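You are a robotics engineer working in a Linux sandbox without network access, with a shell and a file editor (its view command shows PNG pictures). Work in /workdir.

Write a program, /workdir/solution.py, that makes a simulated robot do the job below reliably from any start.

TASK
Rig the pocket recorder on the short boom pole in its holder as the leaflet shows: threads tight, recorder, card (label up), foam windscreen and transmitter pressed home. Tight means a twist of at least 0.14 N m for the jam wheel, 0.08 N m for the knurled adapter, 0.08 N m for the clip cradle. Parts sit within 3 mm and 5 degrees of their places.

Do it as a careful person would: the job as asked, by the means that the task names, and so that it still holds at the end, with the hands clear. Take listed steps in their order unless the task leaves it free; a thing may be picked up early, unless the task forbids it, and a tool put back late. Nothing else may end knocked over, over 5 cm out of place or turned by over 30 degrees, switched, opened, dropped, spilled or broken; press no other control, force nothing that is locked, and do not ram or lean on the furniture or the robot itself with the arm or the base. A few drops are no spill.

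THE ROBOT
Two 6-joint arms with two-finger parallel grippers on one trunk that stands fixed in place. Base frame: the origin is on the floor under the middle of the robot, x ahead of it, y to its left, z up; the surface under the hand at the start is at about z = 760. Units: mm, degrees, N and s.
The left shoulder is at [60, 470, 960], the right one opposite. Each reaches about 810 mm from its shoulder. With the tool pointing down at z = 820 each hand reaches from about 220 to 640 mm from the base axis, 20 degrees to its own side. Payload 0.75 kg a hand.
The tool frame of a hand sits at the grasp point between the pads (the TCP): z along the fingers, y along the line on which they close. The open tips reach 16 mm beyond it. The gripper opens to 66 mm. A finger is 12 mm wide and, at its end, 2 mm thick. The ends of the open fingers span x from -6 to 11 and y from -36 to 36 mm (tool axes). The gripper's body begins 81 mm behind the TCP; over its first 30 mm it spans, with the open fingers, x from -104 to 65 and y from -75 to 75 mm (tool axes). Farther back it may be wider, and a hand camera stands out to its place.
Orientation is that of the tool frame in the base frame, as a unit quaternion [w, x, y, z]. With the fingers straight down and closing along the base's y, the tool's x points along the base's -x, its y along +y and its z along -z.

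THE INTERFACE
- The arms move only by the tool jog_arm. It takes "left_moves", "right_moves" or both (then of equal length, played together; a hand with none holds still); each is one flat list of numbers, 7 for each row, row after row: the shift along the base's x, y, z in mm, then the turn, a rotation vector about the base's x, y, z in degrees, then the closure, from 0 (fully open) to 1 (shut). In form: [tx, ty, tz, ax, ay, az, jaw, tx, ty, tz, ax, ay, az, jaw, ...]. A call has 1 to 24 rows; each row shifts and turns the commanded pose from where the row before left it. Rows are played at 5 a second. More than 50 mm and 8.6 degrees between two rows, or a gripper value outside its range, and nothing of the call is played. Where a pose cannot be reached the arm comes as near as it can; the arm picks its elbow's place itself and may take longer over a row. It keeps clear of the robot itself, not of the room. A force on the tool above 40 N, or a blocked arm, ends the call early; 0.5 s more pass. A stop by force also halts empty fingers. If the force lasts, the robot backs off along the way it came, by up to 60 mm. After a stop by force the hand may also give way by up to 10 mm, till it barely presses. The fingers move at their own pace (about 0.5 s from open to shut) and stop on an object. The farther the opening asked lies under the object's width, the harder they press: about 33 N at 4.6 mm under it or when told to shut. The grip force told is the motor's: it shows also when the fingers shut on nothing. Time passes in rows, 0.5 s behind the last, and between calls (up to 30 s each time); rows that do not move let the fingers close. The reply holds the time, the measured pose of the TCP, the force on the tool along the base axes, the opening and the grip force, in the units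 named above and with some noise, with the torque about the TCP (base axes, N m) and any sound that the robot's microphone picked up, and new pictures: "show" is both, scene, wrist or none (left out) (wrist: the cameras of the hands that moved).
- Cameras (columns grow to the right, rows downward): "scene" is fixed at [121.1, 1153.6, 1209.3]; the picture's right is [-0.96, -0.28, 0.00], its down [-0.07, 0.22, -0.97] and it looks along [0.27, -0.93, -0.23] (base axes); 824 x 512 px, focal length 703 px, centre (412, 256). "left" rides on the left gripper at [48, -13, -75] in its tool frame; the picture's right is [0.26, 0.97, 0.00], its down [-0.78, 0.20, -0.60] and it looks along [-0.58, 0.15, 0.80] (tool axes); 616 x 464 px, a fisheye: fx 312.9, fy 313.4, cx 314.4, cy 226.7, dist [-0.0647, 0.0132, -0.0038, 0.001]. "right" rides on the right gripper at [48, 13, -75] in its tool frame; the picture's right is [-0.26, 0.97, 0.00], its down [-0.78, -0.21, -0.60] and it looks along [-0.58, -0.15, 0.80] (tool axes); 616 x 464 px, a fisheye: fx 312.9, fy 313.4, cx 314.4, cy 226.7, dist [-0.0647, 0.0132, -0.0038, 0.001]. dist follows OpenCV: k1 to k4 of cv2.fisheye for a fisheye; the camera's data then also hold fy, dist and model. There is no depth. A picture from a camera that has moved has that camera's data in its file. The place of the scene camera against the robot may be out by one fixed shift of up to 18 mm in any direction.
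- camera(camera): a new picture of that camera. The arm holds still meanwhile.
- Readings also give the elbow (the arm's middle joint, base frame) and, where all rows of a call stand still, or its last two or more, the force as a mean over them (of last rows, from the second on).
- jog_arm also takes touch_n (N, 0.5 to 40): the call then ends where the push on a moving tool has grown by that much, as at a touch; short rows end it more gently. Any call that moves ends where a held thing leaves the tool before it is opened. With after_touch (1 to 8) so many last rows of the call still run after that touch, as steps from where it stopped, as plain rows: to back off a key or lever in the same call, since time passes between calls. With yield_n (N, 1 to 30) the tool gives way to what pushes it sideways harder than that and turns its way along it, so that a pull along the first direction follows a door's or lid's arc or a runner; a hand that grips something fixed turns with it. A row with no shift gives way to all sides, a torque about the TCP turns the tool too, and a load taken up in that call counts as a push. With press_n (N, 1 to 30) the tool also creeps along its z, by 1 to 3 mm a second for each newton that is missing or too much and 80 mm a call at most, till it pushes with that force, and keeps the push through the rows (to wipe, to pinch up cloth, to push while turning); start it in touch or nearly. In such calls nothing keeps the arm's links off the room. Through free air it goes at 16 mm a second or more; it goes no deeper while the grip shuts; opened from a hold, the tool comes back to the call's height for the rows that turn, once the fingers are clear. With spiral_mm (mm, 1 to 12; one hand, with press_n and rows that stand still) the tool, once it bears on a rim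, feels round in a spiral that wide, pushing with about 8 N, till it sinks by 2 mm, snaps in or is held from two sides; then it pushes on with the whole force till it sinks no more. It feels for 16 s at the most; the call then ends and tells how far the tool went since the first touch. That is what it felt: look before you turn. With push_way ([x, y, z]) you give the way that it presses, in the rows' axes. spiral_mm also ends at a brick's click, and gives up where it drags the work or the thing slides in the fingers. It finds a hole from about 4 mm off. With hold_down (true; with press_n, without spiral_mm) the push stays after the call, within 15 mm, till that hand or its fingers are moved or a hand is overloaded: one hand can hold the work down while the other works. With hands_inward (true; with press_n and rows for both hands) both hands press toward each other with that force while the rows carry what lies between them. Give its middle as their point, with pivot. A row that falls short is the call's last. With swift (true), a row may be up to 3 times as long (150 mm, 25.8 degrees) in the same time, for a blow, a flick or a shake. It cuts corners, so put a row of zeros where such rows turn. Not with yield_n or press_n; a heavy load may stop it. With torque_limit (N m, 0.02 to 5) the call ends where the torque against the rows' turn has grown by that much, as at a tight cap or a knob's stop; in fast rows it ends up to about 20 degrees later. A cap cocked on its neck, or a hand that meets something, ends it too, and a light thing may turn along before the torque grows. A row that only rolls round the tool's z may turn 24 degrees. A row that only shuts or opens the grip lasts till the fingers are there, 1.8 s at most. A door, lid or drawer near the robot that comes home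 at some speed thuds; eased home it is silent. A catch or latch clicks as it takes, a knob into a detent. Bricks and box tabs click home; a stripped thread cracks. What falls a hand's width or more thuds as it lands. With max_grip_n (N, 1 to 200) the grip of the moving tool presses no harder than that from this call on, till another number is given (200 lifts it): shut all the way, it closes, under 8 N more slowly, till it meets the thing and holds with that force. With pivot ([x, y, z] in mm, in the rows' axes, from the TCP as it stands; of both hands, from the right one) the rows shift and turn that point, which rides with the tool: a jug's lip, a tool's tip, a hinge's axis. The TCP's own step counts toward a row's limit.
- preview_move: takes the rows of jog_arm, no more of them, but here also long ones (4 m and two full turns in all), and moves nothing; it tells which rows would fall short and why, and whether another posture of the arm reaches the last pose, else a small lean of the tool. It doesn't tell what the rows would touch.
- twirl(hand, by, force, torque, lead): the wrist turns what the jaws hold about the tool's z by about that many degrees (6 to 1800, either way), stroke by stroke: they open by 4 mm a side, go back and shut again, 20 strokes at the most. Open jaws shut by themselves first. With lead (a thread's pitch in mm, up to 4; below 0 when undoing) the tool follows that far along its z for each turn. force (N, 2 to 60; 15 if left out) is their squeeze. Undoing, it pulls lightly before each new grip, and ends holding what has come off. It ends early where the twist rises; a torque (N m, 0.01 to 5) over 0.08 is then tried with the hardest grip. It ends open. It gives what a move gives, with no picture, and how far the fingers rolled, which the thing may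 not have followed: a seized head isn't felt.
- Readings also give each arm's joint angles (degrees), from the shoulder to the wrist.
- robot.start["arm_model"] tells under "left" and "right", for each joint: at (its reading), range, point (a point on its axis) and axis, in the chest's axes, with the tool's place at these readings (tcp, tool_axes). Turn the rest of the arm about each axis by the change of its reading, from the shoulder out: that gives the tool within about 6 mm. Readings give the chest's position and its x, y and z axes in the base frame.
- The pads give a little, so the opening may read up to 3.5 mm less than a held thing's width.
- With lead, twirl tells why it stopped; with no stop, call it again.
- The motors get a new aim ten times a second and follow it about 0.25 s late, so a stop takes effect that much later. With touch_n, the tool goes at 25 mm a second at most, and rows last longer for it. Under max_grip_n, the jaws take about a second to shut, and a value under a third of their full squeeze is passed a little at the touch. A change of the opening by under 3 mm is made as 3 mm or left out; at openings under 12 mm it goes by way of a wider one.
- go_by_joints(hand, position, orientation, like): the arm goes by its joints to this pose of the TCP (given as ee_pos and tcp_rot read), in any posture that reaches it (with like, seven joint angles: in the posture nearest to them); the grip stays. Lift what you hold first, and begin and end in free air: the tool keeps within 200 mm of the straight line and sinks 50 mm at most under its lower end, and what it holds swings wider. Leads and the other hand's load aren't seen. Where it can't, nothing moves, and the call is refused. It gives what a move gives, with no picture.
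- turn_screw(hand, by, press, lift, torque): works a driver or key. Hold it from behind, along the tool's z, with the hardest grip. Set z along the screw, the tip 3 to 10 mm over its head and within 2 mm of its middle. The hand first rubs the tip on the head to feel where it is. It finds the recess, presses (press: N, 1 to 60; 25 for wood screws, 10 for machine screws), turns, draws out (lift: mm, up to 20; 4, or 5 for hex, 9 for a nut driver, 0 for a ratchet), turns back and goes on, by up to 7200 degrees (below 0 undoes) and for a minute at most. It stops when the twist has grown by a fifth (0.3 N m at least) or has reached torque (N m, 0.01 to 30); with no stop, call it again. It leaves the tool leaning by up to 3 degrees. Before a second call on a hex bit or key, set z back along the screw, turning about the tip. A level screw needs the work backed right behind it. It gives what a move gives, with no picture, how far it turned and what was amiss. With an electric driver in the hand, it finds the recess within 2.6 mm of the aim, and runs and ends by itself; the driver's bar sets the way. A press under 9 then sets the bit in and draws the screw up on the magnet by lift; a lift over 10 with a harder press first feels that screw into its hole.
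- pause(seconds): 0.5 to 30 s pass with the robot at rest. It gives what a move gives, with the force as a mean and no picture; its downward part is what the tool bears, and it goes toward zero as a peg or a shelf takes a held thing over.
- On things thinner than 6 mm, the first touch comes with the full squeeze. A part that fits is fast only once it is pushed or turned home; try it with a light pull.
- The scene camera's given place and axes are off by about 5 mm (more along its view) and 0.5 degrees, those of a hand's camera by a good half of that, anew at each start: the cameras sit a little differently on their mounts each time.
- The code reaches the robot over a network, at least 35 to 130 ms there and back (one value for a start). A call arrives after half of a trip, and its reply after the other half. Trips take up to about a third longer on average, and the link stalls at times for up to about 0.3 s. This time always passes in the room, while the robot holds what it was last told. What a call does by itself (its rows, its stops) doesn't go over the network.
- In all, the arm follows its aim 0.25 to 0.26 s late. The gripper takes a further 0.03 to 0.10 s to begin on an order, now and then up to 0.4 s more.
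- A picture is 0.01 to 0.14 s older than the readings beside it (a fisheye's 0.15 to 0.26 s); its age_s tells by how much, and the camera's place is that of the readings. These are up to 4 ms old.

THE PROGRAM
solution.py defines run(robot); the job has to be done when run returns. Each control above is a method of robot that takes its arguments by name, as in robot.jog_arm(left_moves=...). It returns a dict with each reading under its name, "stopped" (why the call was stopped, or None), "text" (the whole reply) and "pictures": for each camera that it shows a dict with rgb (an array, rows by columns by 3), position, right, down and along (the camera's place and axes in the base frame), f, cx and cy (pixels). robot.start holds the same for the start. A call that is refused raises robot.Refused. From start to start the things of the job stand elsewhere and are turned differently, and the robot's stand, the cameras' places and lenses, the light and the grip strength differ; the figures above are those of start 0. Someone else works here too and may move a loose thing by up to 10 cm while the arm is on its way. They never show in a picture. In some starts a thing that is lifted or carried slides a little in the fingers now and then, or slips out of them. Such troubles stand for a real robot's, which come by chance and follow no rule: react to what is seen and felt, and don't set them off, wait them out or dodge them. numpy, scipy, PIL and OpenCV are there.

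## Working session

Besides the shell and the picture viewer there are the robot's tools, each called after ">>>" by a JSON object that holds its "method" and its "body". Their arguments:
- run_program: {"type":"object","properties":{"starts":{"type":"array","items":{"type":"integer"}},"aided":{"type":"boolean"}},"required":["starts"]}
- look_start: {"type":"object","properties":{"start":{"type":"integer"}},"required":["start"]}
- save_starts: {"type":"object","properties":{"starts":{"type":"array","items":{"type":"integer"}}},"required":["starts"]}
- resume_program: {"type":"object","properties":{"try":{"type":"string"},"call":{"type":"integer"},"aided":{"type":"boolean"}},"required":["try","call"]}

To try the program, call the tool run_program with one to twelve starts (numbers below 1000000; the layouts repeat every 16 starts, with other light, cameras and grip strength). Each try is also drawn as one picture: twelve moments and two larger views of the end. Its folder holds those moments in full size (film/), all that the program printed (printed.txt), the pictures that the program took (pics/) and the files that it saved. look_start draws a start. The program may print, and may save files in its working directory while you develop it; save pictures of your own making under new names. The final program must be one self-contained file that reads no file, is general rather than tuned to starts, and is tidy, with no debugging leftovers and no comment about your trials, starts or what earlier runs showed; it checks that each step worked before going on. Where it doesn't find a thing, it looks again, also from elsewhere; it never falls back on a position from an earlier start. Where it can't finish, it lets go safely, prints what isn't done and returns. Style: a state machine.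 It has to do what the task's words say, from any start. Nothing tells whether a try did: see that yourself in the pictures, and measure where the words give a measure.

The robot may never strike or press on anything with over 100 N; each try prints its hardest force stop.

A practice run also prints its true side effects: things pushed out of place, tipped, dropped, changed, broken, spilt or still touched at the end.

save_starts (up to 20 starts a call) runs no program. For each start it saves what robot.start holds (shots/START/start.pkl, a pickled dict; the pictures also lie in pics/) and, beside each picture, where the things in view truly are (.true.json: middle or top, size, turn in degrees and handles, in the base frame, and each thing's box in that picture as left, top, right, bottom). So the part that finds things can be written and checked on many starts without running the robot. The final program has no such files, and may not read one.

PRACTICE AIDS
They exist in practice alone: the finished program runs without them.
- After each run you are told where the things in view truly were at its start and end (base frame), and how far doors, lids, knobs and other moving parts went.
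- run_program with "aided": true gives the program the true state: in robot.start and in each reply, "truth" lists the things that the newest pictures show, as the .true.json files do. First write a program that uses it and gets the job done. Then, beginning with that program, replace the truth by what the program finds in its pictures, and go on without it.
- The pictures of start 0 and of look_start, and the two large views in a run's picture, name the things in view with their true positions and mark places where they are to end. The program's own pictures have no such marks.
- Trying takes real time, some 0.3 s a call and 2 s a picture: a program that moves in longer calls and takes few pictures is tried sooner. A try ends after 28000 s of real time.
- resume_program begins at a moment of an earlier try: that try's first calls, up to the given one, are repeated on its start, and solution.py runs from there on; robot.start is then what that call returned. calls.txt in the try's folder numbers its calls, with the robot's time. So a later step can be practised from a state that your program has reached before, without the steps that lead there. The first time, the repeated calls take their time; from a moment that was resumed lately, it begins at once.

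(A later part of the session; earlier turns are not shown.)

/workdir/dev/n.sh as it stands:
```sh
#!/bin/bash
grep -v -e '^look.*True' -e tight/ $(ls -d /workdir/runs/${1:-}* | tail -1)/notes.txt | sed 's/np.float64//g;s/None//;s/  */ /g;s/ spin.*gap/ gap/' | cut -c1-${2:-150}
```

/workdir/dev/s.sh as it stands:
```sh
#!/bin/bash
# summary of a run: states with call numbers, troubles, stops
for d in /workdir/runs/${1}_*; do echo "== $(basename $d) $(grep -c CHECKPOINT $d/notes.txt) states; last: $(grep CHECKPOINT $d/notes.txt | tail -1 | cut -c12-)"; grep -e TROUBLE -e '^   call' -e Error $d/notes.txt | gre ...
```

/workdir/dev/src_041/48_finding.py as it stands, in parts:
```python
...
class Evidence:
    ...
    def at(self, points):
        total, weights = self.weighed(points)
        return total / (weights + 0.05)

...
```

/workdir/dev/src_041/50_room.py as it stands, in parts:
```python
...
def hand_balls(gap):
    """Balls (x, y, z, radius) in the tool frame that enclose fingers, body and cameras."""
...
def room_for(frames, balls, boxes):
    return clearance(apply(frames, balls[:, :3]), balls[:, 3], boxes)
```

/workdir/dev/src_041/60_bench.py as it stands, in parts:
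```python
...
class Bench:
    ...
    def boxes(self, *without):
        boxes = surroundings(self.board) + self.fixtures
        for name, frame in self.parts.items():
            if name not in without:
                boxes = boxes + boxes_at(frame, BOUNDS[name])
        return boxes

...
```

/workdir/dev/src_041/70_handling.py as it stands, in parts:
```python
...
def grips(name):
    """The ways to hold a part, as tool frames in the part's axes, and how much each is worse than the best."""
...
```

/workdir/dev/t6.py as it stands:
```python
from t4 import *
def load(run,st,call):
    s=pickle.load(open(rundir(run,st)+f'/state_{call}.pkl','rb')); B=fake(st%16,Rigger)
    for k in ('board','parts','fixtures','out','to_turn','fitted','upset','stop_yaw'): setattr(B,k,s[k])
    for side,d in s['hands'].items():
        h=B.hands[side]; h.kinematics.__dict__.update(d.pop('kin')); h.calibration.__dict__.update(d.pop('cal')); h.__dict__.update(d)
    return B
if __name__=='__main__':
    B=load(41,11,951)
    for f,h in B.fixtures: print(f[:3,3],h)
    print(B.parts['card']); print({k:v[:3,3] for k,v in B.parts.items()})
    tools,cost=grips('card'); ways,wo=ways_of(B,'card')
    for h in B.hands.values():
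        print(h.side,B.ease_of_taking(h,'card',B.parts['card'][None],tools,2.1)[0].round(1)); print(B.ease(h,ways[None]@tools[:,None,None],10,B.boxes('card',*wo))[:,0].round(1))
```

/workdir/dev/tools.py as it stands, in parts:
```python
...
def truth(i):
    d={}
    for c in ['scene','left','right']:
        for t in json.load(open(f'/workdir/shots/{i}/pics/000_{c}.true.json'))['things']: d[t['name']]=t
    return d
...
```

View /workdir/pics/a.png

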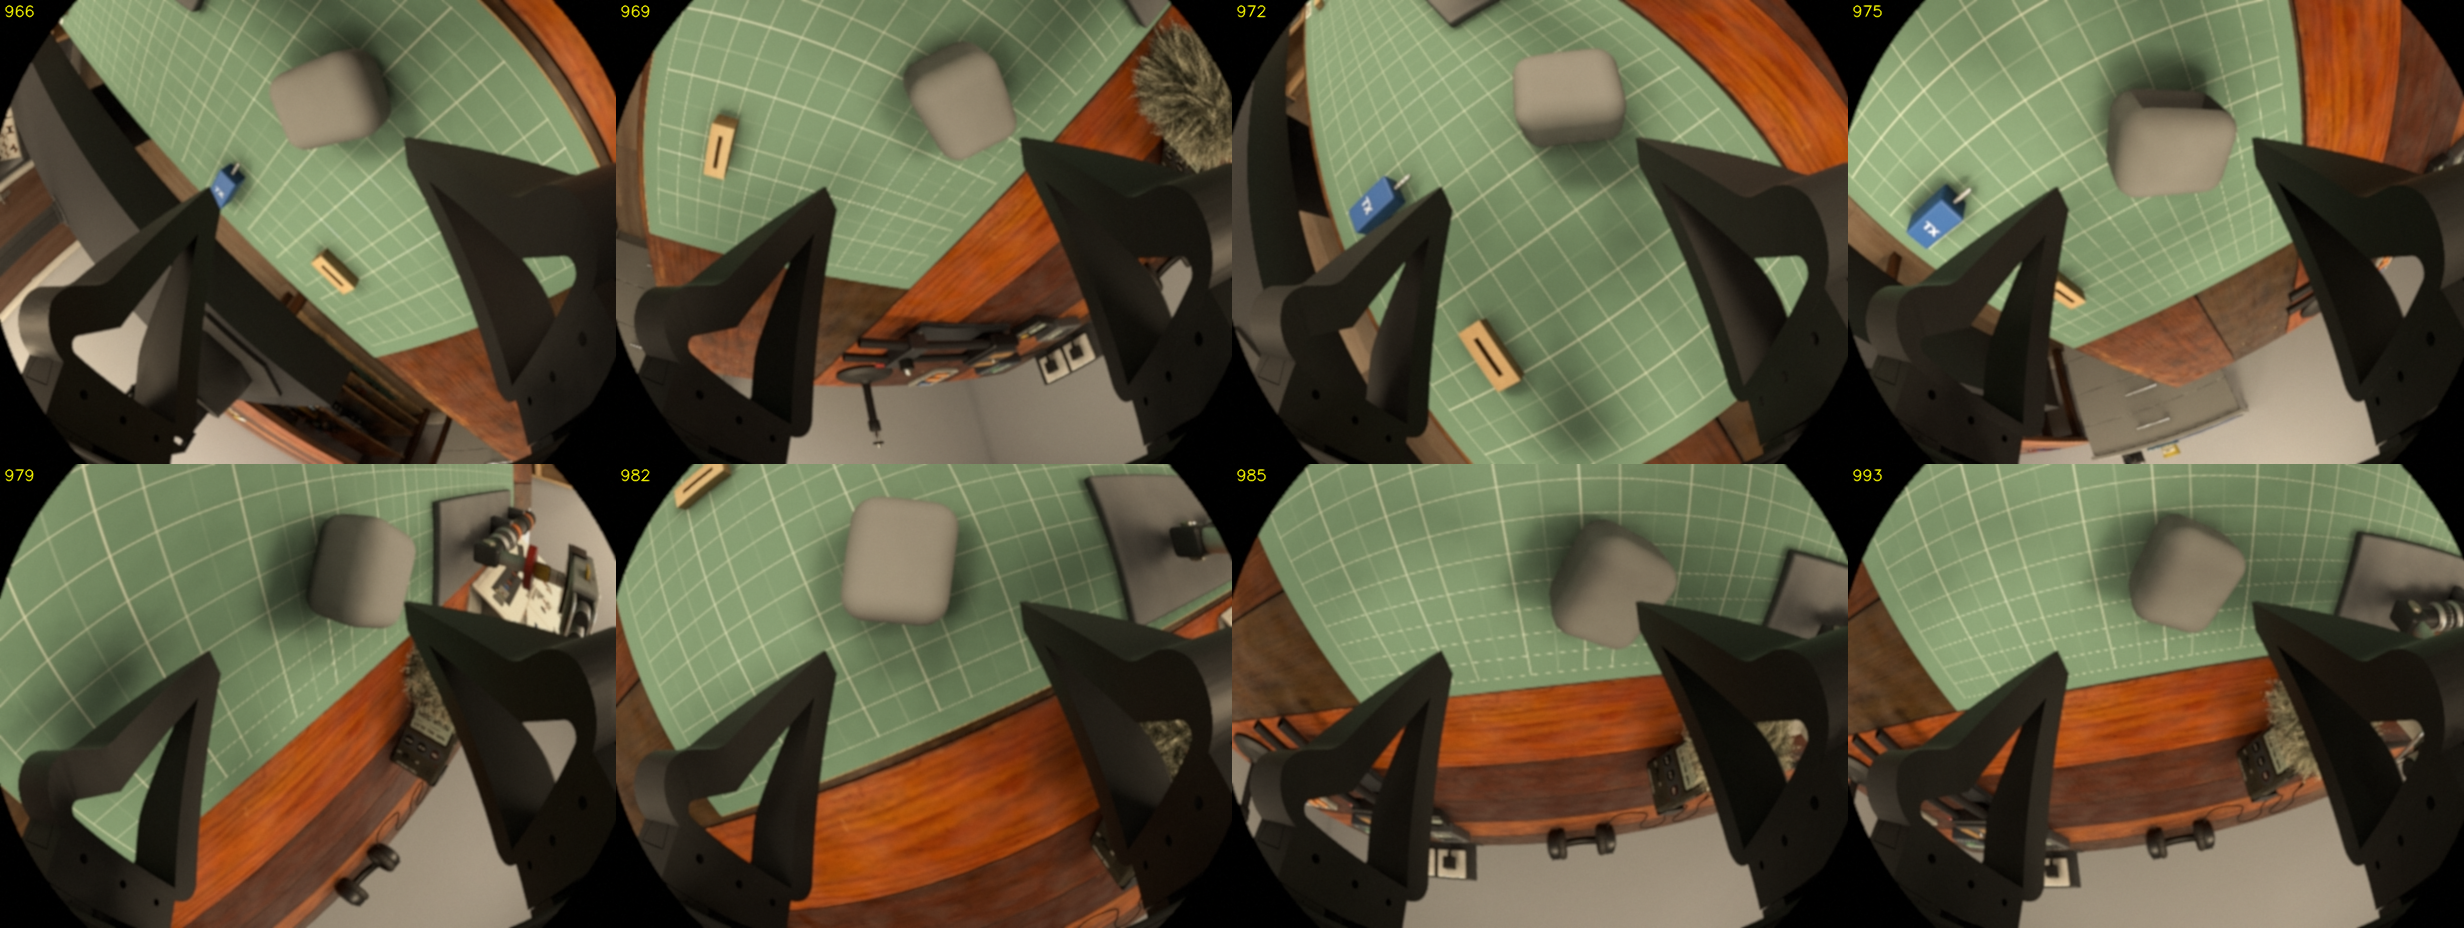

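```bash
cd /workdir/dev; cat > t7.py <<'E'
from t6 import *
B=load(41,11,951); h=B.hands['right']
print(B.parts['card'][:3,3],B.board)
tools,cost=grips('card'); at=B.parts['card']@tools
bx=B.boxes('card','recorder')
balls=hand_balls(18)
for i in (0,1,26,27,10):
    print(i,at[i,:3,2],at[i,:3,0])
    for k,b in enumerate(bx):
        r=np.array([room_for(at[i][None],balls[j:j+1],[b])[0] for j in range(len(balls))])
        if r.min()<6: print('   box',k,b[0][:3,3],b[1],'ball',balls[r.argmin()],r.min())
E
python t7.py; ./n.sh 041_start11 170 | tail -22
```

```text
[ -74.89 -281.3     2.56] [ 315. -205.  771.]
0 [ 0.01  0.01 -1.  ] [-0.01 -1.   -0.01]
   box 4 [-260. -265. -321.] [115. 110. 450.] ball [  0.  58. -98.  22.] -6.265138626098633
1 [ 0.01  0.01 -1.  ] [0.01 1.   0.01]
   box 4 [-260. -265. -321.] [115. 110. 450.] ball [  0. -58. -98.  22.] -6.381999969482422
26 [ 0.01  0.01 -1.  ] [0.01 1.   0.01]
   box 4 [-260. -265. -321.] [115. 110. 450.] ball [  0. -58. -98.  22.] -6.381999969482422
27 [ 0.01  0.01 -1.  ] [-0.01 -1.   -0.01]
   box 4 [-260. -265. -321.] [115. 110. 450.] ball [  0.  58. -98.  22.] -6.265138626098633
10 [ 0.01  0.35 -0.94] [-0.01 -0.94 -0.35]
   box 4 [-260. -265. -321.] [115. 110. 450.] ball [  0.  58. -98.  22.] -10.087696075439453
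 TRUE recorder card [288.0, -480.0, 789.0] -90.0 0
CHECKPOINT 897 set in the card t=1352
find card 35.0 (array([ -76.1, -281.2, 2.2]), array([-0., -0., 1.]), 0.59, 'TRUTH [-0.7 -1.2 0.2] tilt 1/0')
front 0.0
front 0.8142857142857143
TROUBLE 912 set in the card no grip reaches the card 
 TRUE recorder card [288.0, -480.0, 789.0] -90.0 0
CHECKPOINT 917 set in the card t=1382
find card 35.0 (array([ -75.5, -281.1, 2.3]), array([0., 0., 1.]), 0.56, 'TRUTH [-0.4 -1.2 0.3] tilt 0/0')
front 0.7952380952380952
TROUBLE 929 set in the card no grip reaches the card 
 TRUE recorder card [288.0, -480.0, 789.0] -90.0 0
CHECKPOINT 934 set in the card t=1405
find card 35.0 (array([ -74.9, -281.3, 2.6]), array([ 0., -0., 1.]), 0.58, 'TRUTH [-0. -1.5 0.6] tilt 0/0')
front 0.7428571428571429
TROUBLE 946 set in the card no grip reaches the card 
 TRUE recorder card [288.0, -480.0, 789.0] -90.0 0
CHECKPOINT 951 set in the card t=1429
find card 35.0 (array([ -78.3, -280.8, 2.4]), array([-0. , -0.1, 1. ]), 0.57, 'TRUTH [-1.8 -0.9 0.4] tilt 5/0')
front 0.0
front 0.8523809523809524
TROUBLE 966 set in the card no grip reaches the card 
```

```bash
cd /workdir/dev; cat ../src/30_calibration.py; sed -n '/^def find_board/,/^class GridFit/p' ../src/20_board.py; cat > t7.py <<'E'
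from t6 import *
for d in sorted(glob.glob('/workdir/runs/0[34]*')):
    fs=sorted(glob.glob(d+'/state_*.pkl'),key=lambda f:int(f.split('_')[-1][:-4]))
    if len(fs)<3 or 'state_0' not in fs[0]: continue
    s=pickle.load(open(fs[1],'rb')); st=int(d.split('start')[-1]); b=np.array(truth(st%16)['work board']['centre'][:2])
    print(d[-12:],s['board'][:2]-b,[h['cal']['terms'][:3]-np.r_[b,771] for h in s['hands'].values()])
E
python t7.py | tail -40
```

```text
# ----------------------------------------------------------------------------------------------------------------------
# Calibration: from joint readings to the true places of tool and camera
# ----------------------------------------------------------------------------------------------------------------------
def nominal_mount(side):
    mirror = 1.0 if side == "right" else -1.0
    along = unit([-0.58, -0.153 * mirror, 0.80])
    right = unit([-0.255 * mirror, 0.967, 0.0])
    right = unit(right - along * (right @ along))
    return pose((48.4, 12.7 * mirror, -75.0), np.column_stack([right, np.cross(along, right), along]))


def small_steps(first, second):
    """Shift and small turn from one frame to another in the outer axes, for arrays of frames."""
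    change = second[..., :3, :3] @ np.swapaxes(first[..., :3, :3], -1, -2)
    skew = np.stack([change[..., 2, 1] - change[..., 1, 2], change[..., 0, 2] - change[..., 2, 0],
                     change[..., 1, 0] - change[..., 0, 1]], axis=-1)
    return np.concatenate([second[..., :3, 3] - first[..., :3, 3], np.degrees(skew / 2)], axis=-1)


def gravity_levers(q):
    """How far upper arm, forearm and hand reach out level, as shares of their lengths."""
    upper, fore, roll, pitch = np.radians([q[..., 1] + 11.0, q[..., 1] + q[..., 2], q[..., 3], q[..., 4]])
    hand = np.sin(fore) * np.cos(roll) * np.cos(pitch) + np.cos(fore) * np.sin(pitch)
    return np.sin(upper), np.sin(fore), hand


class Calibration:
    """Terms: place of the board (3), joint offsets (6), sag under gravity (3), seat of the camera on the tool (6)."""
    SPREAD = np.array([30.0, 30.0, 10.0] + [2.0] * 6 + [0.3] * 3 + [4.0] * 3 + [0.5] * 3)
    SCATTER = np.array([0.4] * 3 + [0.08] * 3)

    def __init__(self, kinematics, side, board):
        self.kinematics, self.nominal = kinematics, nominal_mount(side)
        self.expected = np.r_[board, np.zeros(15)]
        self.terms = self.expected.copy()
        self.sightings, self.seats = [], []
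        self.mount = self.nominal
        self.latest = None

    def bend(self, q, terms):
        upper, fore, hand = gravity_levers(q)
        none = np.zeros_like(upper)
        return terms[3:9] + np.stack([none, terms[9] * (upper + 0.6 * fore), terms[10] * fore, none,
                                      terms[11] * hand, none], axis=-1)

    def modelled(self, q, terms):
        return pose(-terms[:3]) @ self.kinematics.forward(q + self.bend(q, terms))

    def remainder(self, q):
        """What the model missed in the latest picture, fading with the change of posture."""
        if self.latest is None:
            return np.eye(4)
        then, place, step = self.latest
        step = step * math.exp(-(norm(q - then) / 25.0) ** 2)
        return pose(place + step[:3], turn(step[3:])) @ pose(-place)

    def tool(self, q):
        return self.remainder(q) @ self.modelled(q, self.terms)

    def joints(self, frames):
        """The readings at which the tool truly has these frames (without the remainder)."""
        q = self.kinematics.backward(shifted(frames, self.terms[:3]))
        return q - self.bend(q, self.terms)

    def add_sighting(self, q, camera, information):
        spread = np.linalg.inv(information + 1e-3 * np.eye(6))
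        self.sightings.append((q, camera, np.linalg.cholesky(np.linalg.inv(spread + np.diag(self.SCATTER ** 2))).T))
        self.refit()
        modelled = self.modelled(q, self.terms) @ self.mount
        missed = small_steps(modelled, camera)
        share = np.diag(self.SCATTER ** 2) @ np.linalg.inv(spread + np.diag(self.SCATTER ** 2))
        self.latest = q, modelled[:3, 3], share @ missed

    def add_seat(self, mount, information):
        spread = np.linalg.inv(information + 1e-3 * np.eye(6)) + np.diag((self.SCATTER * [1, 1, 1, 3, 3, 3]) ** 2)
        self.seats.append((mount, np.linalg.cholesky(np.linalg.inv(spread)).T))
        self.refit()

    def seated(self, terms):
        return pose(self.nominal[:3, 3] + terms[12:15], turn(terms[15:]) @ self.nominal[:3, :3])

    def misfits(self, terms):
        mount = self.seated(terms)
        rows = [white @ small_steps(seen, mount) for seen, white in self.seats]
        if self.sightings:
            q, seen, white = (np.array(column) for column in zip(*self.sightings))
            rows += list((white @ small_steps(seen, self.modelled(q, terms) @ mount)[..., None])[..., 0])
        return np.array(rows)

    def refit(self):
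        for _ in range(3):
            error, slope = jacobian(self.misfits, self.terms)
            weight = 1.0 / (1.0 + (norm(error) / 6.0) ** 2) if len(self.sightings) > 3 else np.ones(len(error))
            weighted = (slope * weight[:, None, None]).reshape(-1, len(self.terms))
            prior = 1.0 / self.SPREAD ** 2
            self.terms = self.terms - np.linalg.solve(
                weighted.T @ slope.reshape(weighted.shape) + np.diag(prior),
                weighted.T @ error.ravel() + prior * (self.terms - self.expected))
        self.mount = self.seated(self.terms)
def find_board(start):
    """Rough place of the board in the base frame: the rectangle that best covers the green in the first pictures."""
    cell, low = 10.0, np.array([0.0, -1000.0])
    votes = np.zeros((100, 200), np.float32)
    for data in start["pictures"].values():
        picture = Picture(data)
        picture.frame = pose(np.array(data["position"]) - BOARD_LEVEL * EZ,
                             np.column_stack([data["right"], data["down"], data["along"]]))
        spots = np.stack(np.meshgrid(*(np.arange(n) + 0.5 for n in votes.shape), indexing="ij"), axis=-1) * cell + low
        local = apply(inverse(picture.frame), np.c_[spots.reshape(-1, 2), np.zeros(votes.size)])
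        pixels = picture.pixels_of_local(local)
        colour = picture.sample(picture.soft, pixels)
        good = picture.shows(pixels) & (local[:, 2] > 0) & (picture.frame[2, 3] > 0.3 * norm(local))
        votes += (good * (1.0 * is_green(colour) - 1.0 * is_wood(colour))).reshape(votes.shape)
    size = (2 * BOARD_HALF / cell).astype(int) | 1
    score = cv2.boxFilter(votes, -1, (int(size[1]), int(size[0])), normalize=False, borderType=cv2.BORDER_CONSTANT)
    best = np.argwhere(score >= score.max() - 2.0).mean(axis=0)
    return np.r_[(best + 0.5) * cell + low, BOARD_LEVEL]


def grid_points(picture):
    """Sub-pixel points on the bright lines of the green board, with the lines' directions."""
    board = cv2.morphologyEx(is_green(picture.soft).astype(np.uint8), cv2.MORPH_CLOSE, np.ones((7, 7), np.uint8))
    board = cv2.erode(board & (picture.hidden == 0), np.ones((9, 9), np.uint8))
    light = np.log(cv2.GaussianBlur(picture.soft.mean(axis=2), (0, 0), 1.0) + 6.0)
    dy, dx = np.gradient(light)
    dxy, dxx = np.gradient(dx)
    dyy = np.gradient(dy, axis=0)
    spread = np.hypot((dxx - dyy) / 2, dxy)
    across, along = (dxx + dyy) / 2 - spread, (dxx + dyy) / 2 + spread
    rows, columns = np.nonzero((board > 0) & (across < -0.005) & (np.abs(along) < -0.35 * across))
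    at = (rows, columns)
    angle = 0.5 * np.arctan2(2 * dxy[at], dxx[at] - dyy[at])
    normal = np.stack([-np.sin(angle), np.cos(angle)], axis=1)
    offset = -normal * ((dx[at] * normal[:, 0] + dy[at] * normal[:, 1]) / across[at])[:, None]
    keep = np.abs(offset).max(axis=1) <= 0.55
    points, ways = (np.stack([columns, rows], axis=1) + offset)[keep], np.exp(1j * angle[keep])
    if len(points) < 50:
        return points[:0], points[:0]
    near = cKDTree(points).query(points, 24)[1]
    offsets = (points[near] - points[:, None]) @ np.array([1.0, 1j])
    same = ((np.abs((offsets / ways[:, None]).imag) < 1.0 + 0.15 * np.abs(offsets)) & (np.abs(offsets) < 12.0)
            & (np.abs((ways[near] / ways[:, None]).real) > 0.9))
    offsets -= (same * offsets).sum(axis=1, keepdims=True) / same.sum(axis=1, keepdims=True)
    angle, keep = 0.5 * np.angle((same * offsets ** 2).sum(axis=1)), same.sum(axis=1) >= 5
    return points[keep], np.stack([np.cos(angle), np.sin(angle)], axis=1)[keep]


class GridFit:
/031_start10 [  2. -15.] [array([ 1.26,  2.35, -2.38]), array([-0.52, -1.09, -1.96])]
/032_start13 [12.  5.] [array([-3.92, -0.76, -2.77]), array([-6.32, -0.04, -3.82])]
/033_start10 [  2. -15.] [array([ 1.18,  2.3 , -1.97]), array([-0.58, -1.09, -2.  ])]
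/033_start13 [12.  5.] [array([-3.64, -0.94, -2.65]), array([-6.27, -0.26, -3.86])]
s/035_start0 [-8. -5.] [array([ 4.67, -0.06, -3.6 ]), array([-2.77, -4.8 , -0.24])]
/035_start10 [  2. -15.] [array([ 1.26,  2.24, -1.8 ]), array([-0.66, -1.13, -1.77])]
s/035_start3 [-23.  -5.] [array([11.35, -1.24, -1.  ]), array([2.15, 0.04, 0.24])]
s/035_start8 [  2. -25.] [array([-1.81,  4.92, -1.71]), array([-7.17, -1.03, -0.54])]
s/036_start0 [-8. -5.] [array([ 4.66, -0.23, -3.34]), array([-2.53, -4.61, -0.05])]
/036_start10 [  2. -15.] [array([ 1.13,  2.4 , -2.18]), array([-0.61, -0.96, -1.44])]
/036_start13 [12.  5.] [array([-3.69, -0.68, -3.47]), array([-6.36, -0.35, -3.62])]
s/036_start3 [-23.  -5.] [array([11.26, -0.65, -1.36]), array([2.14, 0.11, 0.03])]
s/036_start8 [  2. -25.] [array([-2.06,  5.24, -1.9 ]), array([-7.22, -1.19, -0.86])]
s/037_start1 [2. 5.] [array([-7.88, -1.82, -2.24]), array([ 1.75, -4.78,  0.99])]
s/037_start2 [-28.  15.] [array([-3.14, -2.45, -1.1 ]), array([ 0.62,  0.05, -1.  ])]
s/037_start4 [  2. -20.] [array([ 3.74,  3.06, -3.28]), array([ 2.26, -0.8 , -0.4 ])]
s/037_start5 [12. 20.] [array([ 0.16, -1.91, -1.67]), array([ 2.22, -2.57, -2.58])]
s/038_start4 [  2. -20.] [array([ 3.26,  3.08, -2.6 ]), array([ 2.26, -0.68, -0.9 ])]
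s/038_start6 [ -8. -15.] [array([ 6.41,  0.81, -1.04]), array([-1.27, -1.51, -1.71])]
s/038_start7 [ -8. -15.] [array([-8.28,  1.49, -2.  ]), array([-2.42,  1.48, -1.13])]
s/039_start0 [-8. -5.] [array([ 4.52, -0.18, -3.13]), array([-2.71, -4.74, -0.06])]
/039_start10 [  2. -15.] [array([ 1.16,  2.37, -2.43]), array([-0.57, -0.92, -1.53])]
/039_start11 [-48.  -5.] [array([-0.05,  1.88, -2.09]), array([-5.21, -2.8 , -3.34])]
/039_start12 [-18. -25.] [array([ 0.91, -2.77, -2.15]), array([-9.64, -8.92,  0.93])]
/039_start14 [ -8. -30.] [array([ 8.3 ,  0.64, -2.15]), array([ 4.76, -2.47,  1.16])]
/039_start15 [-8.  5.] [array([ 5.81, -0.  , -2.34]), array([-4.3 , -1.88, -1.82])]
s/039_start9 [2. 5.] [array([-3.52, -2.64, -1.77]), array([ 7.87, -3.35, -1.08])]
s/041_start0 [-8. -5.] [array([ 4.28,  0.05, -3.29]), array([-2.31, -4.71, -0.37])]
/041_start10 [  2. -15.] [array([ 0.84,  2.54, -2.01]), array([-1.85, -0.61, -1.56])]
/041_start11 [-48.  -5.] [array([-0.02,  1.93, -1.11]), array([-5.06, -2.54, -3.37])]
/041_start12 [-18. -25.] [array([ 1.17, -3.2 , -1.75]), array([-9.87, -9.  ,  1.18])]
/041_start15 [-8.  5.] [array([ 5.76, -0.11, -2.36]), array([-4.11, -1.49, -1.65])]
```

```bash
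cd /workdir/runs; grep -H TROUBLE 03[5-9]*/notes.txt 04*/notes.txt | grep -e slip -e slid -e 'no longer' | cut -c1-140; echo; for p in wheel adapter cradle recorder card foam transmitter; do echo -n "$p: "; grep -h "^find $p 35" 03[5-9]*/notes.txt 04*/notes.txt | sed 's/np.float64//g' | sed -E 's/.*\]\), \(?([0-9.]+)\)?, .*/\1/' | sort | tr '\n' ' '; echo;  echo -n "   stock: "; grep -h "^stock $p " 03[5-9]*/notes.txt 04*/notes.txt | sed 's/np.float64//g' | sed -E 's/.*\]\), \(?([0-9.]+)\)?.*/\1/' | sort | tr '\n' ' '; echo; done; for r in 035 036 037 038 039; do ../dev/s.sh $r 100 0; done
```

```text
035_start8/notes.txt:TROUBLE 261 start the adapter the adapter is no longer where it was
035_start8/notes.txt:TROUBLE 1071 set on the foam the foam is no longer where it was
036_start0/notes.txt:TROUBLE 892 set in the transmitter the transmitter has slid in the fingers
036_start10/notes.txt:TROUBLE 717 set on the foam the foam has slid in the fingers
036_start13/notes.txt:TROUBLE 753 set on the foam the foam has slid in the fingers
036_start3/notes.txt:TROUBLE 240 start the adapter the adapter slipped out of the fingers
036_start8/notes.txt:TROUBLE 277 start the adapter the adapter is no longer where it was
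039_start12/notes.txt:TROUBLE 653 set in the card the card slipped out of the fingers
039_start15/notes.txt:TROUBLE 236 start the adapter the adapter slipped out of the fingers
039_start15/notes.txt:TROUBLE 256 start the adapter the adapter is no longer where it was
039_start15/notes.txt:TROUBLE 733 set in the card the card slipped out of the fingers
039_start15/notes.txt:TROUBLE 751 set in the card the card is no longer where it was
039_start15/notes.txt:TROUBLE 768 set in the card the card is no longer where it was
039_start9/notes.txt:TROUBLE 249 start the adapter the adapter slipped out of the fingers
041_start0/notes.txt:TROUBLE 457 start the cradle the cradle has slid in the fingers 
041_start11/notes.txt:TROUBLE 264 start the adapter the adapter slipped out of the fingers 
041_start12/notes.txt:TROUBLE 619 set in the recorder the recorder slipped out of the fingers 
041_start12/notes.txt:TROUBLE 643 set in the recorder the recorder slipped out of the fingers 
041_start12/notes.txt:TROUBLE 668 set in the recorder the recorder has slid in the fingers 

wheel: 0 0 0 0 0 0.84 0.86 0.89 0.91 0.94 1 1 1 2 2 2 4 find wheel 35.0 (array([-103.6,   80.7,    0.3]), -1, 1, 0.93) find wheel 35.0 (array([-26.1, -71. ,   0.4]), -1, 1, 0.88) find wheel 35.0 (array([-28.2, 234.5,   0.3]), -1, 1, 0.9) find wheel 35.0 (array([-45.2,  26.5,   0.3]), -1, 1, 0.9) find wheel 35.0 (array([-50.2, 186.2,   0.3]), -1, 1, 0.91) find wheel 35.0 (array([-51.3, -76.1,   0.3]), -1, 1, 0.85) find wheel 35.0 (array([-51.3, -76.1,   0.3]), -2, 1, 0.85) find wheel 35.0 (array([-58.2, 233.3,   0.4]), -5, 1, 0.89) find wheel 35.0 (array([-70.4, 127. ,   0.3]), -4, 1, 0.92) find wheel 35.0 (array([-87.5,  54.6,   0.3]), -3, 1, 0.87) find wheel 35.0 (array([-88.4, 359.1,   0.4]), -3, 0, 0.87) 
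   stock: 0.82 0.84 0.86 0.87 0.87 0.87 0.88 0.88 0.88 0.89 0.89 0.89 0.89 0.9 0.9 0.9 0.9 0.91 0.91 0.91 0.91 0.92 0.93 0.93 0.93 0.93 0.94 0.94 0.94 
adapter: 0.51 0.53 0.65 0.67 0.69 0.71 0.72 0.74 0.74 0.75 101 108 122 122 13 13 153 165 168 169 169 175 22 23 24 25 26 29 4 41 45 45 45 71 78 9 9 90 find adapter 35.0 (array([  -1.6, -102.6,    9.2]), -147, 91, 0.65) find adapter 35.0 (array([  81.1, -101.1,    0.1]), -155, 1, 0.77) find adapter 35.0 (array([ -3.1, 360.1,   9.6]), -37, 91, 0.67) find adapter 35.0 (array([ -38.6, -197.9,    9.1]), -22, 92, 0.69) find adapter 35.0 (array([ -7.9, -13.8,   9.2]), -151, 90, 0.71) find adapter 35.0 (array([ -7.9, -13.9,   9.2]), -151, 90, 0.74) find adapter 35.0 (array([-100.6,  165.7,    0.2]), -14, 0, (0.34)) find adapter 35.0 (array([-111.8, -260.4,    9.3]), -125, 92, 0.75) find adapter 35.0 (array([-112.1, -260.8,    9.4]), -125, 91, 0.68) find adapter 35.0 (array([-15.5, 329.5,   9.3]), -47, 90, 0.69) find adapter 35.0 (array([-15.6,  88.1,   9.1]), -76, 90, 0.63) find adapter 35.0 (array([-23.9, -46.9,   8.9]), -73, 90, 0.68) find adapter 35.0 (array([-26.9,  37.6,   8.9]), -93, 91, 0.65) find adapter 35.0 (array([-48.7, 216.2,   9.2]), -76, 90, 0.69) find adapter 35.0 (array([-6.3, 24.3,  8.9]), -85, 90, 0.73) find adapter 35.0 (array([-6.6, -9.6,  9.2]), -136, 90, 0.71) find adapter 35.0 (array([-63.1, 111.7,   0.2]), -36, 1, 0.77) find adapter 35.0 (array([-66.7, 110.4,   0.2]), -120, 0, 0.67) find adapter 35.0 (array([-89. , -31.4,   9.2]), -6, 90, 0.76) find adapter 35.0 None find adapter 35.0 None 
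   stock: 0.55 0.57 0.57 0.58 0.6 0.6 0.6 0.6 0.6 0.62 0.63 0.67 0.67 0.67 0.68 0.69 0.69 0.69 0.71 0.72 0.73 0.73 0.73 0.74 0.74 0.74 0.75 0.75 0.76 
cradle: 0.41 0.43 0.56 0.6 0.6 0.67 0.68 0.69 0.71 0.72 0.75 101 108 137 157 16 176 21 3 3 3 4 41 55 find cradle 35.0 (array([-33.9, 317.4,   2. ]), -101, 20, 0.57) find cradle 35.0 (array([-45.8, 350.8,   3. ]), -40, 20, 0.71) find cradle 35.0 (array([-48.1, 351.7,   2.7]), -140, 20, (0.66)) find cradle 35.0 (array([-48.1, 351.9,   2.7]), -140, 20, 0.65) find cradle 35.0 (array([-49.7, 164.2,   2.7]), -65, 20, 0.74) find cradle 35.0 (array([-52.9, 293.9,   0.1]), -86, 1, (0.45)) find cradle 35.0 (array([-53.6, 275.4,  -0.3]), -80, 0, 0.57) find cradle 35.0 (array([-53.8, 275.6,  -0.4]), -80, 0, (0.34)) find cradle 35.0 (array([-54. , 197.4,   2.7]), -153, 20, 0.62) find cradle 35.0 (array([-54. , 197.5,   2.7]), -153, 20, 0.63) find cradle 35.0 (array([-60.9, 136.8,   2.4]), -116, 20, (0.59)) find cradle 35.0 (array([-63.3, 276.4,  -0.2]), -80, 5, (0.2)) find cradle 35.0 (array([-65.6, 281.1,  -0.9]), -90, 1, 0.54) find cradle 35.0 (array([-65.8, 281.8,  -0. ]), -90, 1, (0.46)) find cradle 35.0 (array([-69.9, 266.5,  -0.5]), -109, 2, (0.39)) find cradle 35.0 (array([-73.1, 183.9,   2.6]), -69, 20, 0.75) find cradle 35.0 (array([-73.7, -61.7,   2.4]), -147, 21, 0.67) find cradle 35.0 (array([-74.1,  19.3,   2.2]), -118, 21, 0.65) find cradle 35.0 (array([-75.5,  77.7,   3. ]), -46, 20, 0.61) find cradle 35.0 (array([-76.1, 183.5,   2.6]), -70, 21, 0.72) find cradle 35.0 (array([-76.3, 264.9,   0.4]), -55, 18, 0.52) find cradle 35.0 (array([-77.2, -60.6,   2.3]), -146, 21, 0.65) find cradle 35.0 (array([-79. ,  92.3,   2.9]), -107, 20, 0.65) find cradle 35.0 (array([-81.5,  37.2,   2.4]), -153, 21, (0.66)) find cradle 35.0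 (array([-85.4, -68.7,   2.4]), -169, 20, 0.75) find cradle 35.0 (array([-85.9, 384. ,   2.6]), -11, 20, 0.67) find cradle 35.0 (array([-86. , 383.9,   2.7]), -11, 20, 0.68) find cradle 35.0 (array([-89.2, 132.7,   2.7]), -1, 20, 0.68) find cradle 35.0 None find cradle 35.0 None 
   stock: 0.38 0.45 0.47 0.48 0.5 0.5 0.52 0.54 0.55 0.58 0.58 0.59 0.61 0.62 0.62 0.62 0.64 0.64 0.65 0.66 0.68 0.68 0.69 0.71 0.71 0.71 0.76 0.77 0.78 
recorder: 0.26 0.28 0.28 0.32 0.32 0.4 0.43 0.47 0.7 0.72 0.73 0.73 0.75 0.75 0.78 108 142 142 23 24 24 25 50 71 75 76 find recorder 35.0 (array([   3. , -162.3,    0. ]), -152, 0, 0.79) find recorder 35.0 (array([   6.5, -390.4,    0.3]), -73, 1, 0.28) find recorder 35.0 (array([  10.3, -183. ,   -0.1]), -9, 0, 0.73) find recorder 35.0 (array([  10.3, -183.1,   -0.2]), -9, 0, 0.73) find recorder 35.0 (array([  21.2, -385.2,    0.2]), -73, 0, 0.67) find recorder 35.0 (array([  36.7, -202. ,    0. ]), -105, 0, 0.79) find recorder 35.0 (array([  36.7, -202. ,   -0. ]), -105, 0, 0.78) find recorder 35.0 (array([  43.4, -145.5,    0. ]), -38, 1, 0.74) find recorder 35.0 (array([-41.4,  71.9,   0.1]), -19, 0, 0.72) find recorder 35.0 (array([-41.4,  71.9,  -0.1]), -19, 0, 0.76) find recorder 35.0 (array([-55.5, -49.5,  -0.1]), -139, 0, 0.79) find recorder 35.0 (array([-67.1, -97.3,  -0.1]), -52, 0, 0.82) find recorder 35.0 (array([-81.2, -48.4,  -0. ]), -8, 0, 0.78) find recorder 35.0 (array([-87. , -69.8,   0. ]), -51, 0, 0.75) find recorder 35.0 (array([-89.1,  35.8,  -0.1]), -143, 0, 0.76) find recorder 35.0 (array([-90.6, -37.4,   0.2]), -143, 1, 0.76) find recorder 35.0 (array([-90.8, -34.6,  -0.1]), -120, 0, 0.76) find recorder 35.0 (array([-93.6, -38.8,   0. ]), -49, 0, 0.73) 
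   stock: 0.46 0.47 0.67 0.67 0.68 0.68 0.68 0.68 0.69 0.69 0.7 0.7 0.71 0.71 0.71 0.73 0.73 0.73 0.73 0.74 0.74 0.74 0.74 0.75 0.77 0.77 0.79 0.8 0.84 
card: 0.51 0.55 0.56 0.57 0.57 0.58 0.58 0.59 0.64 108 110 55 56 89 89 90 90 90 90 90 90 91 91 91 91 91 91 91 99 99 find card 35.0 (array([ -25.6, -298.6,    2.6]), -126, 4, (0.32)) find card 35.0 (array([ -25.7, -298.8,    2.9]), -126, 4, 0.49) find card 35.0 (array([ -33. , -282.8,    2. ]), -125, 1, 0.25) find card 35.0 (array([ -41. , -281.7,    2.1]), -125, 0, 0.32) find card 35.0 (array([ -46.8, -281.9,    2.1]), -73, 1, (0.25)) find card 35.0 (array([ -47.9, -273.7,    2.1]), -160, 3, (0.25)) find card 35.0 (array([ -65.7, -289.6,    2. ]), -60, 1, 0.24) find card 35.0 (array([ -75. , -280.7,    2.2]), -90, 1, 0.6) find card 35.0 (array([ -75.2, -281.2,    2.3]), -89, 1, 0.61) find card 35.0 (array([ -75.4, -281.3,    2.3]), -90, 0, 0.56) find card 35.0 (array([ -75.7, -280.8,    2.4]), -90, 1, 0.65) find card 35.0 (array([ -76.5, -282.7,    3.4]), -90, 2, 0.55) 
   stock: 0.39 0.5 0.5 0.5 0.51 0.51 0.52 0.52 0.53 0.53 0.53 0.53 0.54 0.55 0.56 0.56 0.57 0.58 0.58 0.59 0.6 0.63 0.64 0.65 0.67 0.67 0.67 0.7 0.75 
foam: 0 0.27 0.38 0.39 0.43 0.47 0.47 0.57 0.58 143 145 171 90 90 find foam 35.0 (array([  25.2, -368.3,   19. ]), -112, 88, 0.41) find foam 35.0 (array([  69.3, -172. ,   22.1]), -27, 89, 0.29) find foam 35.0 (array([  70.8, -172. ,   21.6]), -27, 90, 0.24) find foam 35.0 (array([  71.1, -175.2,   23.4]), -34, 90, 0.35) find foam 35.0 (array([  71.6, -174.8,   23.1]), -34, 91, 0.35) find foam 35.0 (array([  71.6, -175.2,   23.2]), -35, 90, 0.39) find foam 35.0 (array([  71.8, -175.5,   22.4]), -34, 90, 0.37) find foam 35.0 (array([  71.8, -175.5,   23. ]), -35, 90, 0.36) find foam 35.0 (array([  96.3, -301.6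,   20.6]), -90, 90, 0.59) find foam 35.0 (array([  96.7, -301. ,   20.7]), -91, 91, 0.57) find foam 35.0 (array([  96.7, -301.1,   20.1]), -90, 89, 0.61) find foam 35.0 (array([  96.7, -301.2,   20.6]), -90, 91, 0.5) find foam 35.0 (array([  96.7, -301.2,   20.8]), -90, 92, 0.59) find foam 35.0 (array([  96.7, -301.3,   20.2]), -90, 91, 0.56) find foam 35.0 (array([  96.7, -301.4,   20.6]), -90, 91, 0.74) find foam 35.0 (array([  96.7, -301.4,   20.9]), -90, 91, 0.58) find foam 35.0 (array([  96.7, -301.5,   20.2]), -90, 91, 0.69) find foam 35.0 (array([  96.8, -300.7,   20.3]), -90, 91, 0.53) find foam 35.0 (array([  96.8, -301. ,   20.9]), -90, 91, 0.55) find foam 35.0 (array([  96.9, -301.4,   20.4]), -90, 90, 0.56) find foam 35.0 (array([  96.9, -301.4,   20.5]), -90, 90, 0.53) find foam 35.0 (array([  96.9, -301.6,   21.2]), -90, 90, 0.65) find foam 35.0 (array([  97.1, -301.1,   20.2]), -90, 91, 0.54) find foam 35.0 (array([ 39.8, -80.7,  20.8]), -33, 90, 0.28) find foam 35.0 (array([ 41. , -80.6,  22. ]), -35, 90, 0.29) find foam 35.0 (array([ 41.1, -80. ,  22.1]), -35, 90, 0.32) find foam 35.0 (array([ 41.9, -80.8,  21.2]), -36, 90, 0.32) find foam 35.0 None 
   stock: 0.43 0.44 0.44 0.44 0.45 0.45 0.48 0.5 0.51 0.53 0.54 0.54 0.54 0.54 0.54 0.56 0.56 0.56 0.57 0.58 0.59 0.59 0.6 0.62 0.62 0.63 0.69 0.69 0.69 
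transmitter: 0.74 0.83 0.83 103 108 125 165 170 174 176 90 find transmitter 35.0 (array([ -22.4, -345.6,    8.2]), -33, 89, 0.81) find transmitter 35.0 (array([ -61.5, -160.6,    8. ]), -90, 90, 0.74) find transmitter 35.0 (array([ -61.6, -160.5,    8.4]), -90, 90, 0.85) find transmitter 35.0 (array([ -61.6, -160.6,    8.2]), -90, 90, 0.8) find transmitter 35.0 (array([ -61.6, -160.6,    8.2]), -90, 90, 0.82) find transmitter 35.0 (array([ -61.6, -160.6,    8.3]), -90, 90, 0.78) find transmitter 35.0 (array([ -61.6, -160.6,    8.3]), -90, 90, 0.86) find transmitter 35.0 (array([ -61.6, -160.6,    8.4]), -90, 90, 0.74) find transmitter 35.0 (array([ -61.6, -160.7,    8.2]), -90, 90, 0.79) find transmitter 35.0 (array([ -61.7, -160.5,    8. ]), -90, 90, 0.83) find transmitter 35.0 (array([ -61.7, -160.5,    8.1]), -90, 90, 0.79) find transmitter 35.0 (array([ -61.7, -160.5,    8.3]), -90, 90, 0.86) find transmitter 35.0 (array([ -61.7, -160.6,    8.2]), -90, 90, 0.68) find transmitter 35.0 (array([ -61.7, -160.7,    8.2]), -90, 90, 0.76) find transmitter 35.0 (array([ -61.8, -171.1,    8.3]), -87, 90, 0.89) find transmitter 35.0 (array([ 18.1, 151.4,   8.2]), -102, 90, 0.78) find transmitter 35.0 (array([-5.2, 21.4,  8.2]), -119, 90, 0.82) find transmitter 35.0 None find transmitter 35.0 None find transmitter 35.0 None 
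   stock: 0.72 0.75 0.76 0.77 0.78 0.78 0.78 0.79 0.79 0.8 0.8 0.8 0.81 0.81 0.81 0.81 0.81 0.81 0.82 0.82 0.82 0.83 0.83 0.83 0.83 0.83 0.83 0.83 0.89 
== 035_start0 11 states; last: 736 tighten the cradle t=1141
== 035_start10 11 states; last: 854 start the cradle t=1372
== 035_start3 9 states; last: 594 start the cradle t=1009
== 035_start8 18 states; last: 1076 set on the foam t=1697
== 036_start0 23 states; last: 1315 press the transmitter home t=1970
== 036_start10 18 states; last: 893 set on the foam t=1433
== 036_start13 18 states; last: 964 leave the cradle tight t=1465
== 036_start3 18 states; last: 866 leave the cradle tight t=1320
== 036_start8 18 states; last: 1077 leave the cradle tight t=1623
== 037_start1 17 states; last: 895 leave the cradle tight t=1404
== 037_start2 23 states; last: 1522 leave the cradle tight t=2236
== 037_start4 18 states; last: 962 leave the cradle tight t=1469
== 037_start5 17 states; last: 1132 leave the cradle tight t=1690
== 038_start4 18 states; last: 1050 leave the rig tight t=1629
== 038_start6 17 states; last: 918 leave the rig tight t=1398
== 038_start7 19 states; last: 1067 leave the rig tight t=1654
== 039_start0 24 states; last: 1831 set in the transmitter t=2781
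== 039_start10 22 states; last: 1528 set in the transmitter t=2425
== 039_start11 6 states; last: 369 start the cradle t=603
== 039_start12 15 states; last: 1163 set in the card t=1922
== 039_start14 18 states; last: 979 leave the rig tight t=1507
== 039_start15 17 states; last: 959 set in the card t=1488
== 039_start9 19 states; last: 969 leave the rig tight t=1468
```

```bash
cd /workdir/dev; ./n.sh 041_start15 260 | sed -n 45,69p; echo; ./n.sh 041_start11 200 | awk '/CHECKPOINT.*start the adapter/,/CHECKPOINT.*tighten the adapter/' | head -40
```

```text
CHECKPOINT 219 start the adapter t=369
stud [75.1 0.5 -0.3] 0.63
find adapter 35.0 (array([-109.2, 97.1, 9.4]), array([-0., 1., -0.]), (0.53), 'TRUTH [-0.2 1.4 0.2] tilt 90/90')
plan adapter right grip [ 0. -1. 0.2] [0. 0.2 1. ] 18.0 relay (array([ -23.1, -106.1, 9.1]), array([0., 1., 0.]))
refit adapter [-0. 0.1 -0. -0.1 -0. 0.1] 0.69 1.0 TRUTH [-0.2 1.4 0.3] tilt 90/90
take adapter [-1.6 0.6 -0.5 -0.1 0.1 -0.2] [-0.6 0.9 2.1]
inspect adapter [ 0.3 -0. 0.6 0.1 0.1 -0. ] 0.55 0.61 16.6 TRUTH [-0.1 0.9 -0.4] tilt 90/90
inspect adapter [-0.1 0.3 0.1 0.3 0. 0. ] 0.55 0.61 16.6 TRUTH [-0.5 -0.4 -0.4] tilt 90/89
find adapter 35.0 (array([ -20.1, -105. , 9.3]), array([ 0., 1., -0.]), (0.51), 'TRUTH [ 0.4 -0.1 0.1] tilt 90/90')
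plan adapter right grip [ 0. -0.7 -0.7] [-0. 0.7 -0.7] 18.0 direct 
refit adapter [-0. -0. 0.1 0.7 0.5 -0. ] 0.64 1.0 TRUTH [ 0.3 -0. -0. ] tilt 91/90
take adapter [ 1.4 0.1 -0.5 -0.1 -0.4 -0.1] [0.7 1.5 2.6]
inspect adapter [ 0.1 -0.2 -0.4 -0.2 -0. -0. ] 0.51 0.61 16.7 TRUTH [-0.1 -0.5 0.5] tilt 91/91
inspect adapter [-0.2 -0.6 0. -2.5 0.2 0. ] 0.57 0.66 16.6 TRUTH [ 0.1 0.4 -0.1] tilt 1/1
over c 276 part [ 75.2 -0.3 103.7] tilt 0.4 yaw -135.2 F [ 1.6 0.4 -1.8] gap 16.6
 call 277 jog_arm stopped in row 4 (right hand): the force on the tool passed its limit at 40 N (the readings are from after the stop); the commanded pose is now the measured one ['stopped in row 4 (right hand): the force on the tool passed its limit at 40 N (
inspect adapter [ 0.1 -0.3 0.2 -2.7 -0.2 -0. ] 0.5 0.66 16.6 TRUTH [ 0.2 -0.2 -0.2] tilt 3/0
plunged c 280 part [74.7 -0. 99.9] tilt 3.2 yaw -135.3 F [ 0. 0.1 -0.9] gap 16.6
inspect adapter [ 0. 0.1 0. -0.2 -0.2 -0. ] 0.51 0.65 16.6 TRUTH [ 0.8 0.2 -0.3] tilt 2/0
plunged c 283 part [75.3 0.5 99.8] tilt 2.9 yaw -135.3 F [ 1.2 -0.8 3.1] gap 16.6
turned c 284 part [74.9 -0.4 99.6] tilt 0.3 yaw 165.2 F [4.4 1.2 3.4] gap 16.6
inspect adapter [-0. 0.2 -0. -0.2 -0.1 -0. ] 0.3 0.66 16.6 TRUTH [ 0.2 -0.6 1.1] tilt 0/0
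pulled c 287 part [75.2 -0.6 99.9] tilt 0.2 yaw 165.2 F [ 7.7 4.6 -10.7] gap 16.6
 TRUE knurled adapter [438.0, -200.0, 882.0] -101.0 0
CHECKPOINT 291 tighten the adapter t=479

CHECKPOINT 215 start the adapter t=361
stud [74. 0.1 0.1] 0.72
find adapter 35.0 (array([-26.4, 37.9, 8.7]), array([0., 1., 0.]), 0.72, 'TRUTH [-0.2 1.3 -0.2] tilt 89/90')
plan adapter right grip [ 0. -1. 0.] [ 0. -0. -1.] 18.0 relay (array([ -10. , -312.1, 9.1]), array([0., 1., 0.]))
refit adapter [ 0.4 0.4 -0.1 0.1 -1.2 -0. ] 0.71 1.0 TRUTH [-0.2 1.2 0.2] tilt 89/90
take adapter [-0.5 1.2 0.2 0.2 0.3 -0.6] [ 0.3 -0.1 0.7]
inspect adapter [-0. 0.8 0.3 1.3 0.1 -0. ] 0.73 0.65 16.6 TRUTH [-0.4 0.5 0.2] tilt 90/90
inspect adapter [ 0.1 1.4 0.2 5.1 -0.1 -0. ] 0.79 0.63 16.6 TRUTH [ 0.2 -0.8 0.6] tilt 94/94
find adapter 35.0 (array([ -6.3, -312.8, 9.2]), array([ 0., 1., -0.]), 0.74, 'TRUTH [ 0.4 -0.6 0. ] tilt 90/90')
plan adapter right grip [-0. -0.6 -0.8] [-0. -0.8 0.6] 18.0 direct 
refit adapter [ 0.1 -0.4 -0.8 -0.6 0. -0.1] 0.78 1.0 TRUTH [ 0.6 0.2 -0.2] tilt 90/90
take adapter [ 0. -0. 0.6 0. -0. -0. ] [ 1.5 -1.7 1.8]
 call 263 jog_arm stopped in row 1 (right hand): the held thing left the tool; the commanded pose is now the measured one ['stopped in row 1 (right hand): the held thing left the tool; the commanded p
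TROUBLE 264 start the adapter the adapter slipped out of the fingers 
 TRUE knurled adapter [352.0, -507.0, 780.0] -177.0 90
CHECKPOINT 269 start the adapter t=450
stud [74. -0.3 0.1] 0.7
find adapter 35.0 (array([ -11. , -296.2, 9.3]), array([-0., 1., -0.]), 0.74, 'TRUTH [ 0.5 -1. 0.1] tilt 91/90')
plan adapter right grip [-0. -0.6 -0.8] [-0. -0.8 0.6] 18.0 direct 
refit adapter [ 0.1 -0.5 -0.9 -0.5 -0.1 -0.1] 0.78 1.0 TRUTH [ 0.6 -0. -0.3] tilt 90/90
take adapter [-0.9 -0.5 0.2 0.1 0. -0.3] [ 1. -0.7 2.2]
inspect adapter [ 0.1 0.5 0.2 0.2 -0. 0. ] 0.57 0.68 17.0 TRUTH [ 0.3 -0.6 0.2] tilt 90/90
inspect adapter [ 0.1 0.5 -0.8 1.7 -0. -0. ] 0.78 0.66 17.0 TRUTH [ 0.5 0.4 -0.6] tilt 2/1
over c 302 part [ 74. -0.6 103.7] tilt 0.3 yaw 74.8 F [ 1. 0.8 -1.3] gap 17.0
inspect adapter [ 0. 0.8 0.1 0.1 -0.1 -0. ] 0.79 0.65 17.0 TRUTH [-0.3 0.9 -1.3] tilt 0/0
plunged c 305 part [73.5 0.1 98.8] tilt 0.3 yaw 74.6 F [-2.6 -1.5 3.7] gap 17.0
inspect adapter [ 0. 0.1 0.1 0.5 -0.1 -0. ] 0.72 0.65 17.0 TRUTH [-0.2 -0.1 -1.3] tilt 0/0
plunged c 308 part [73.6 0.1 98.8] tilt 0.4 yaw 74.7 F [ 1.9 2. -3.1] gap 17.0
turned c 309 part [73.5 -0.1 98.7] tilt 0.5 yaw 15.4 F [-6.2 -6.6 1.7] gap 17.0
inspect adapter [-0.1 0.1 0.5 0.6 -0.1 0. ] 0.8 0.66 17.0 TRUTH [ 0.1 -0.2 -0.4] tilt 0/0
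pulled c 312 part [73.5 0. 99.1] tilt 0.7 yaw 15.4 F [ 5.4 3.6 -12.7] gap 17.0
 TRUE knurled adapter [437.0, -200.0, 882.0] 133.0 0
CHECKPOINT 316 tighten the adapter t=522
```

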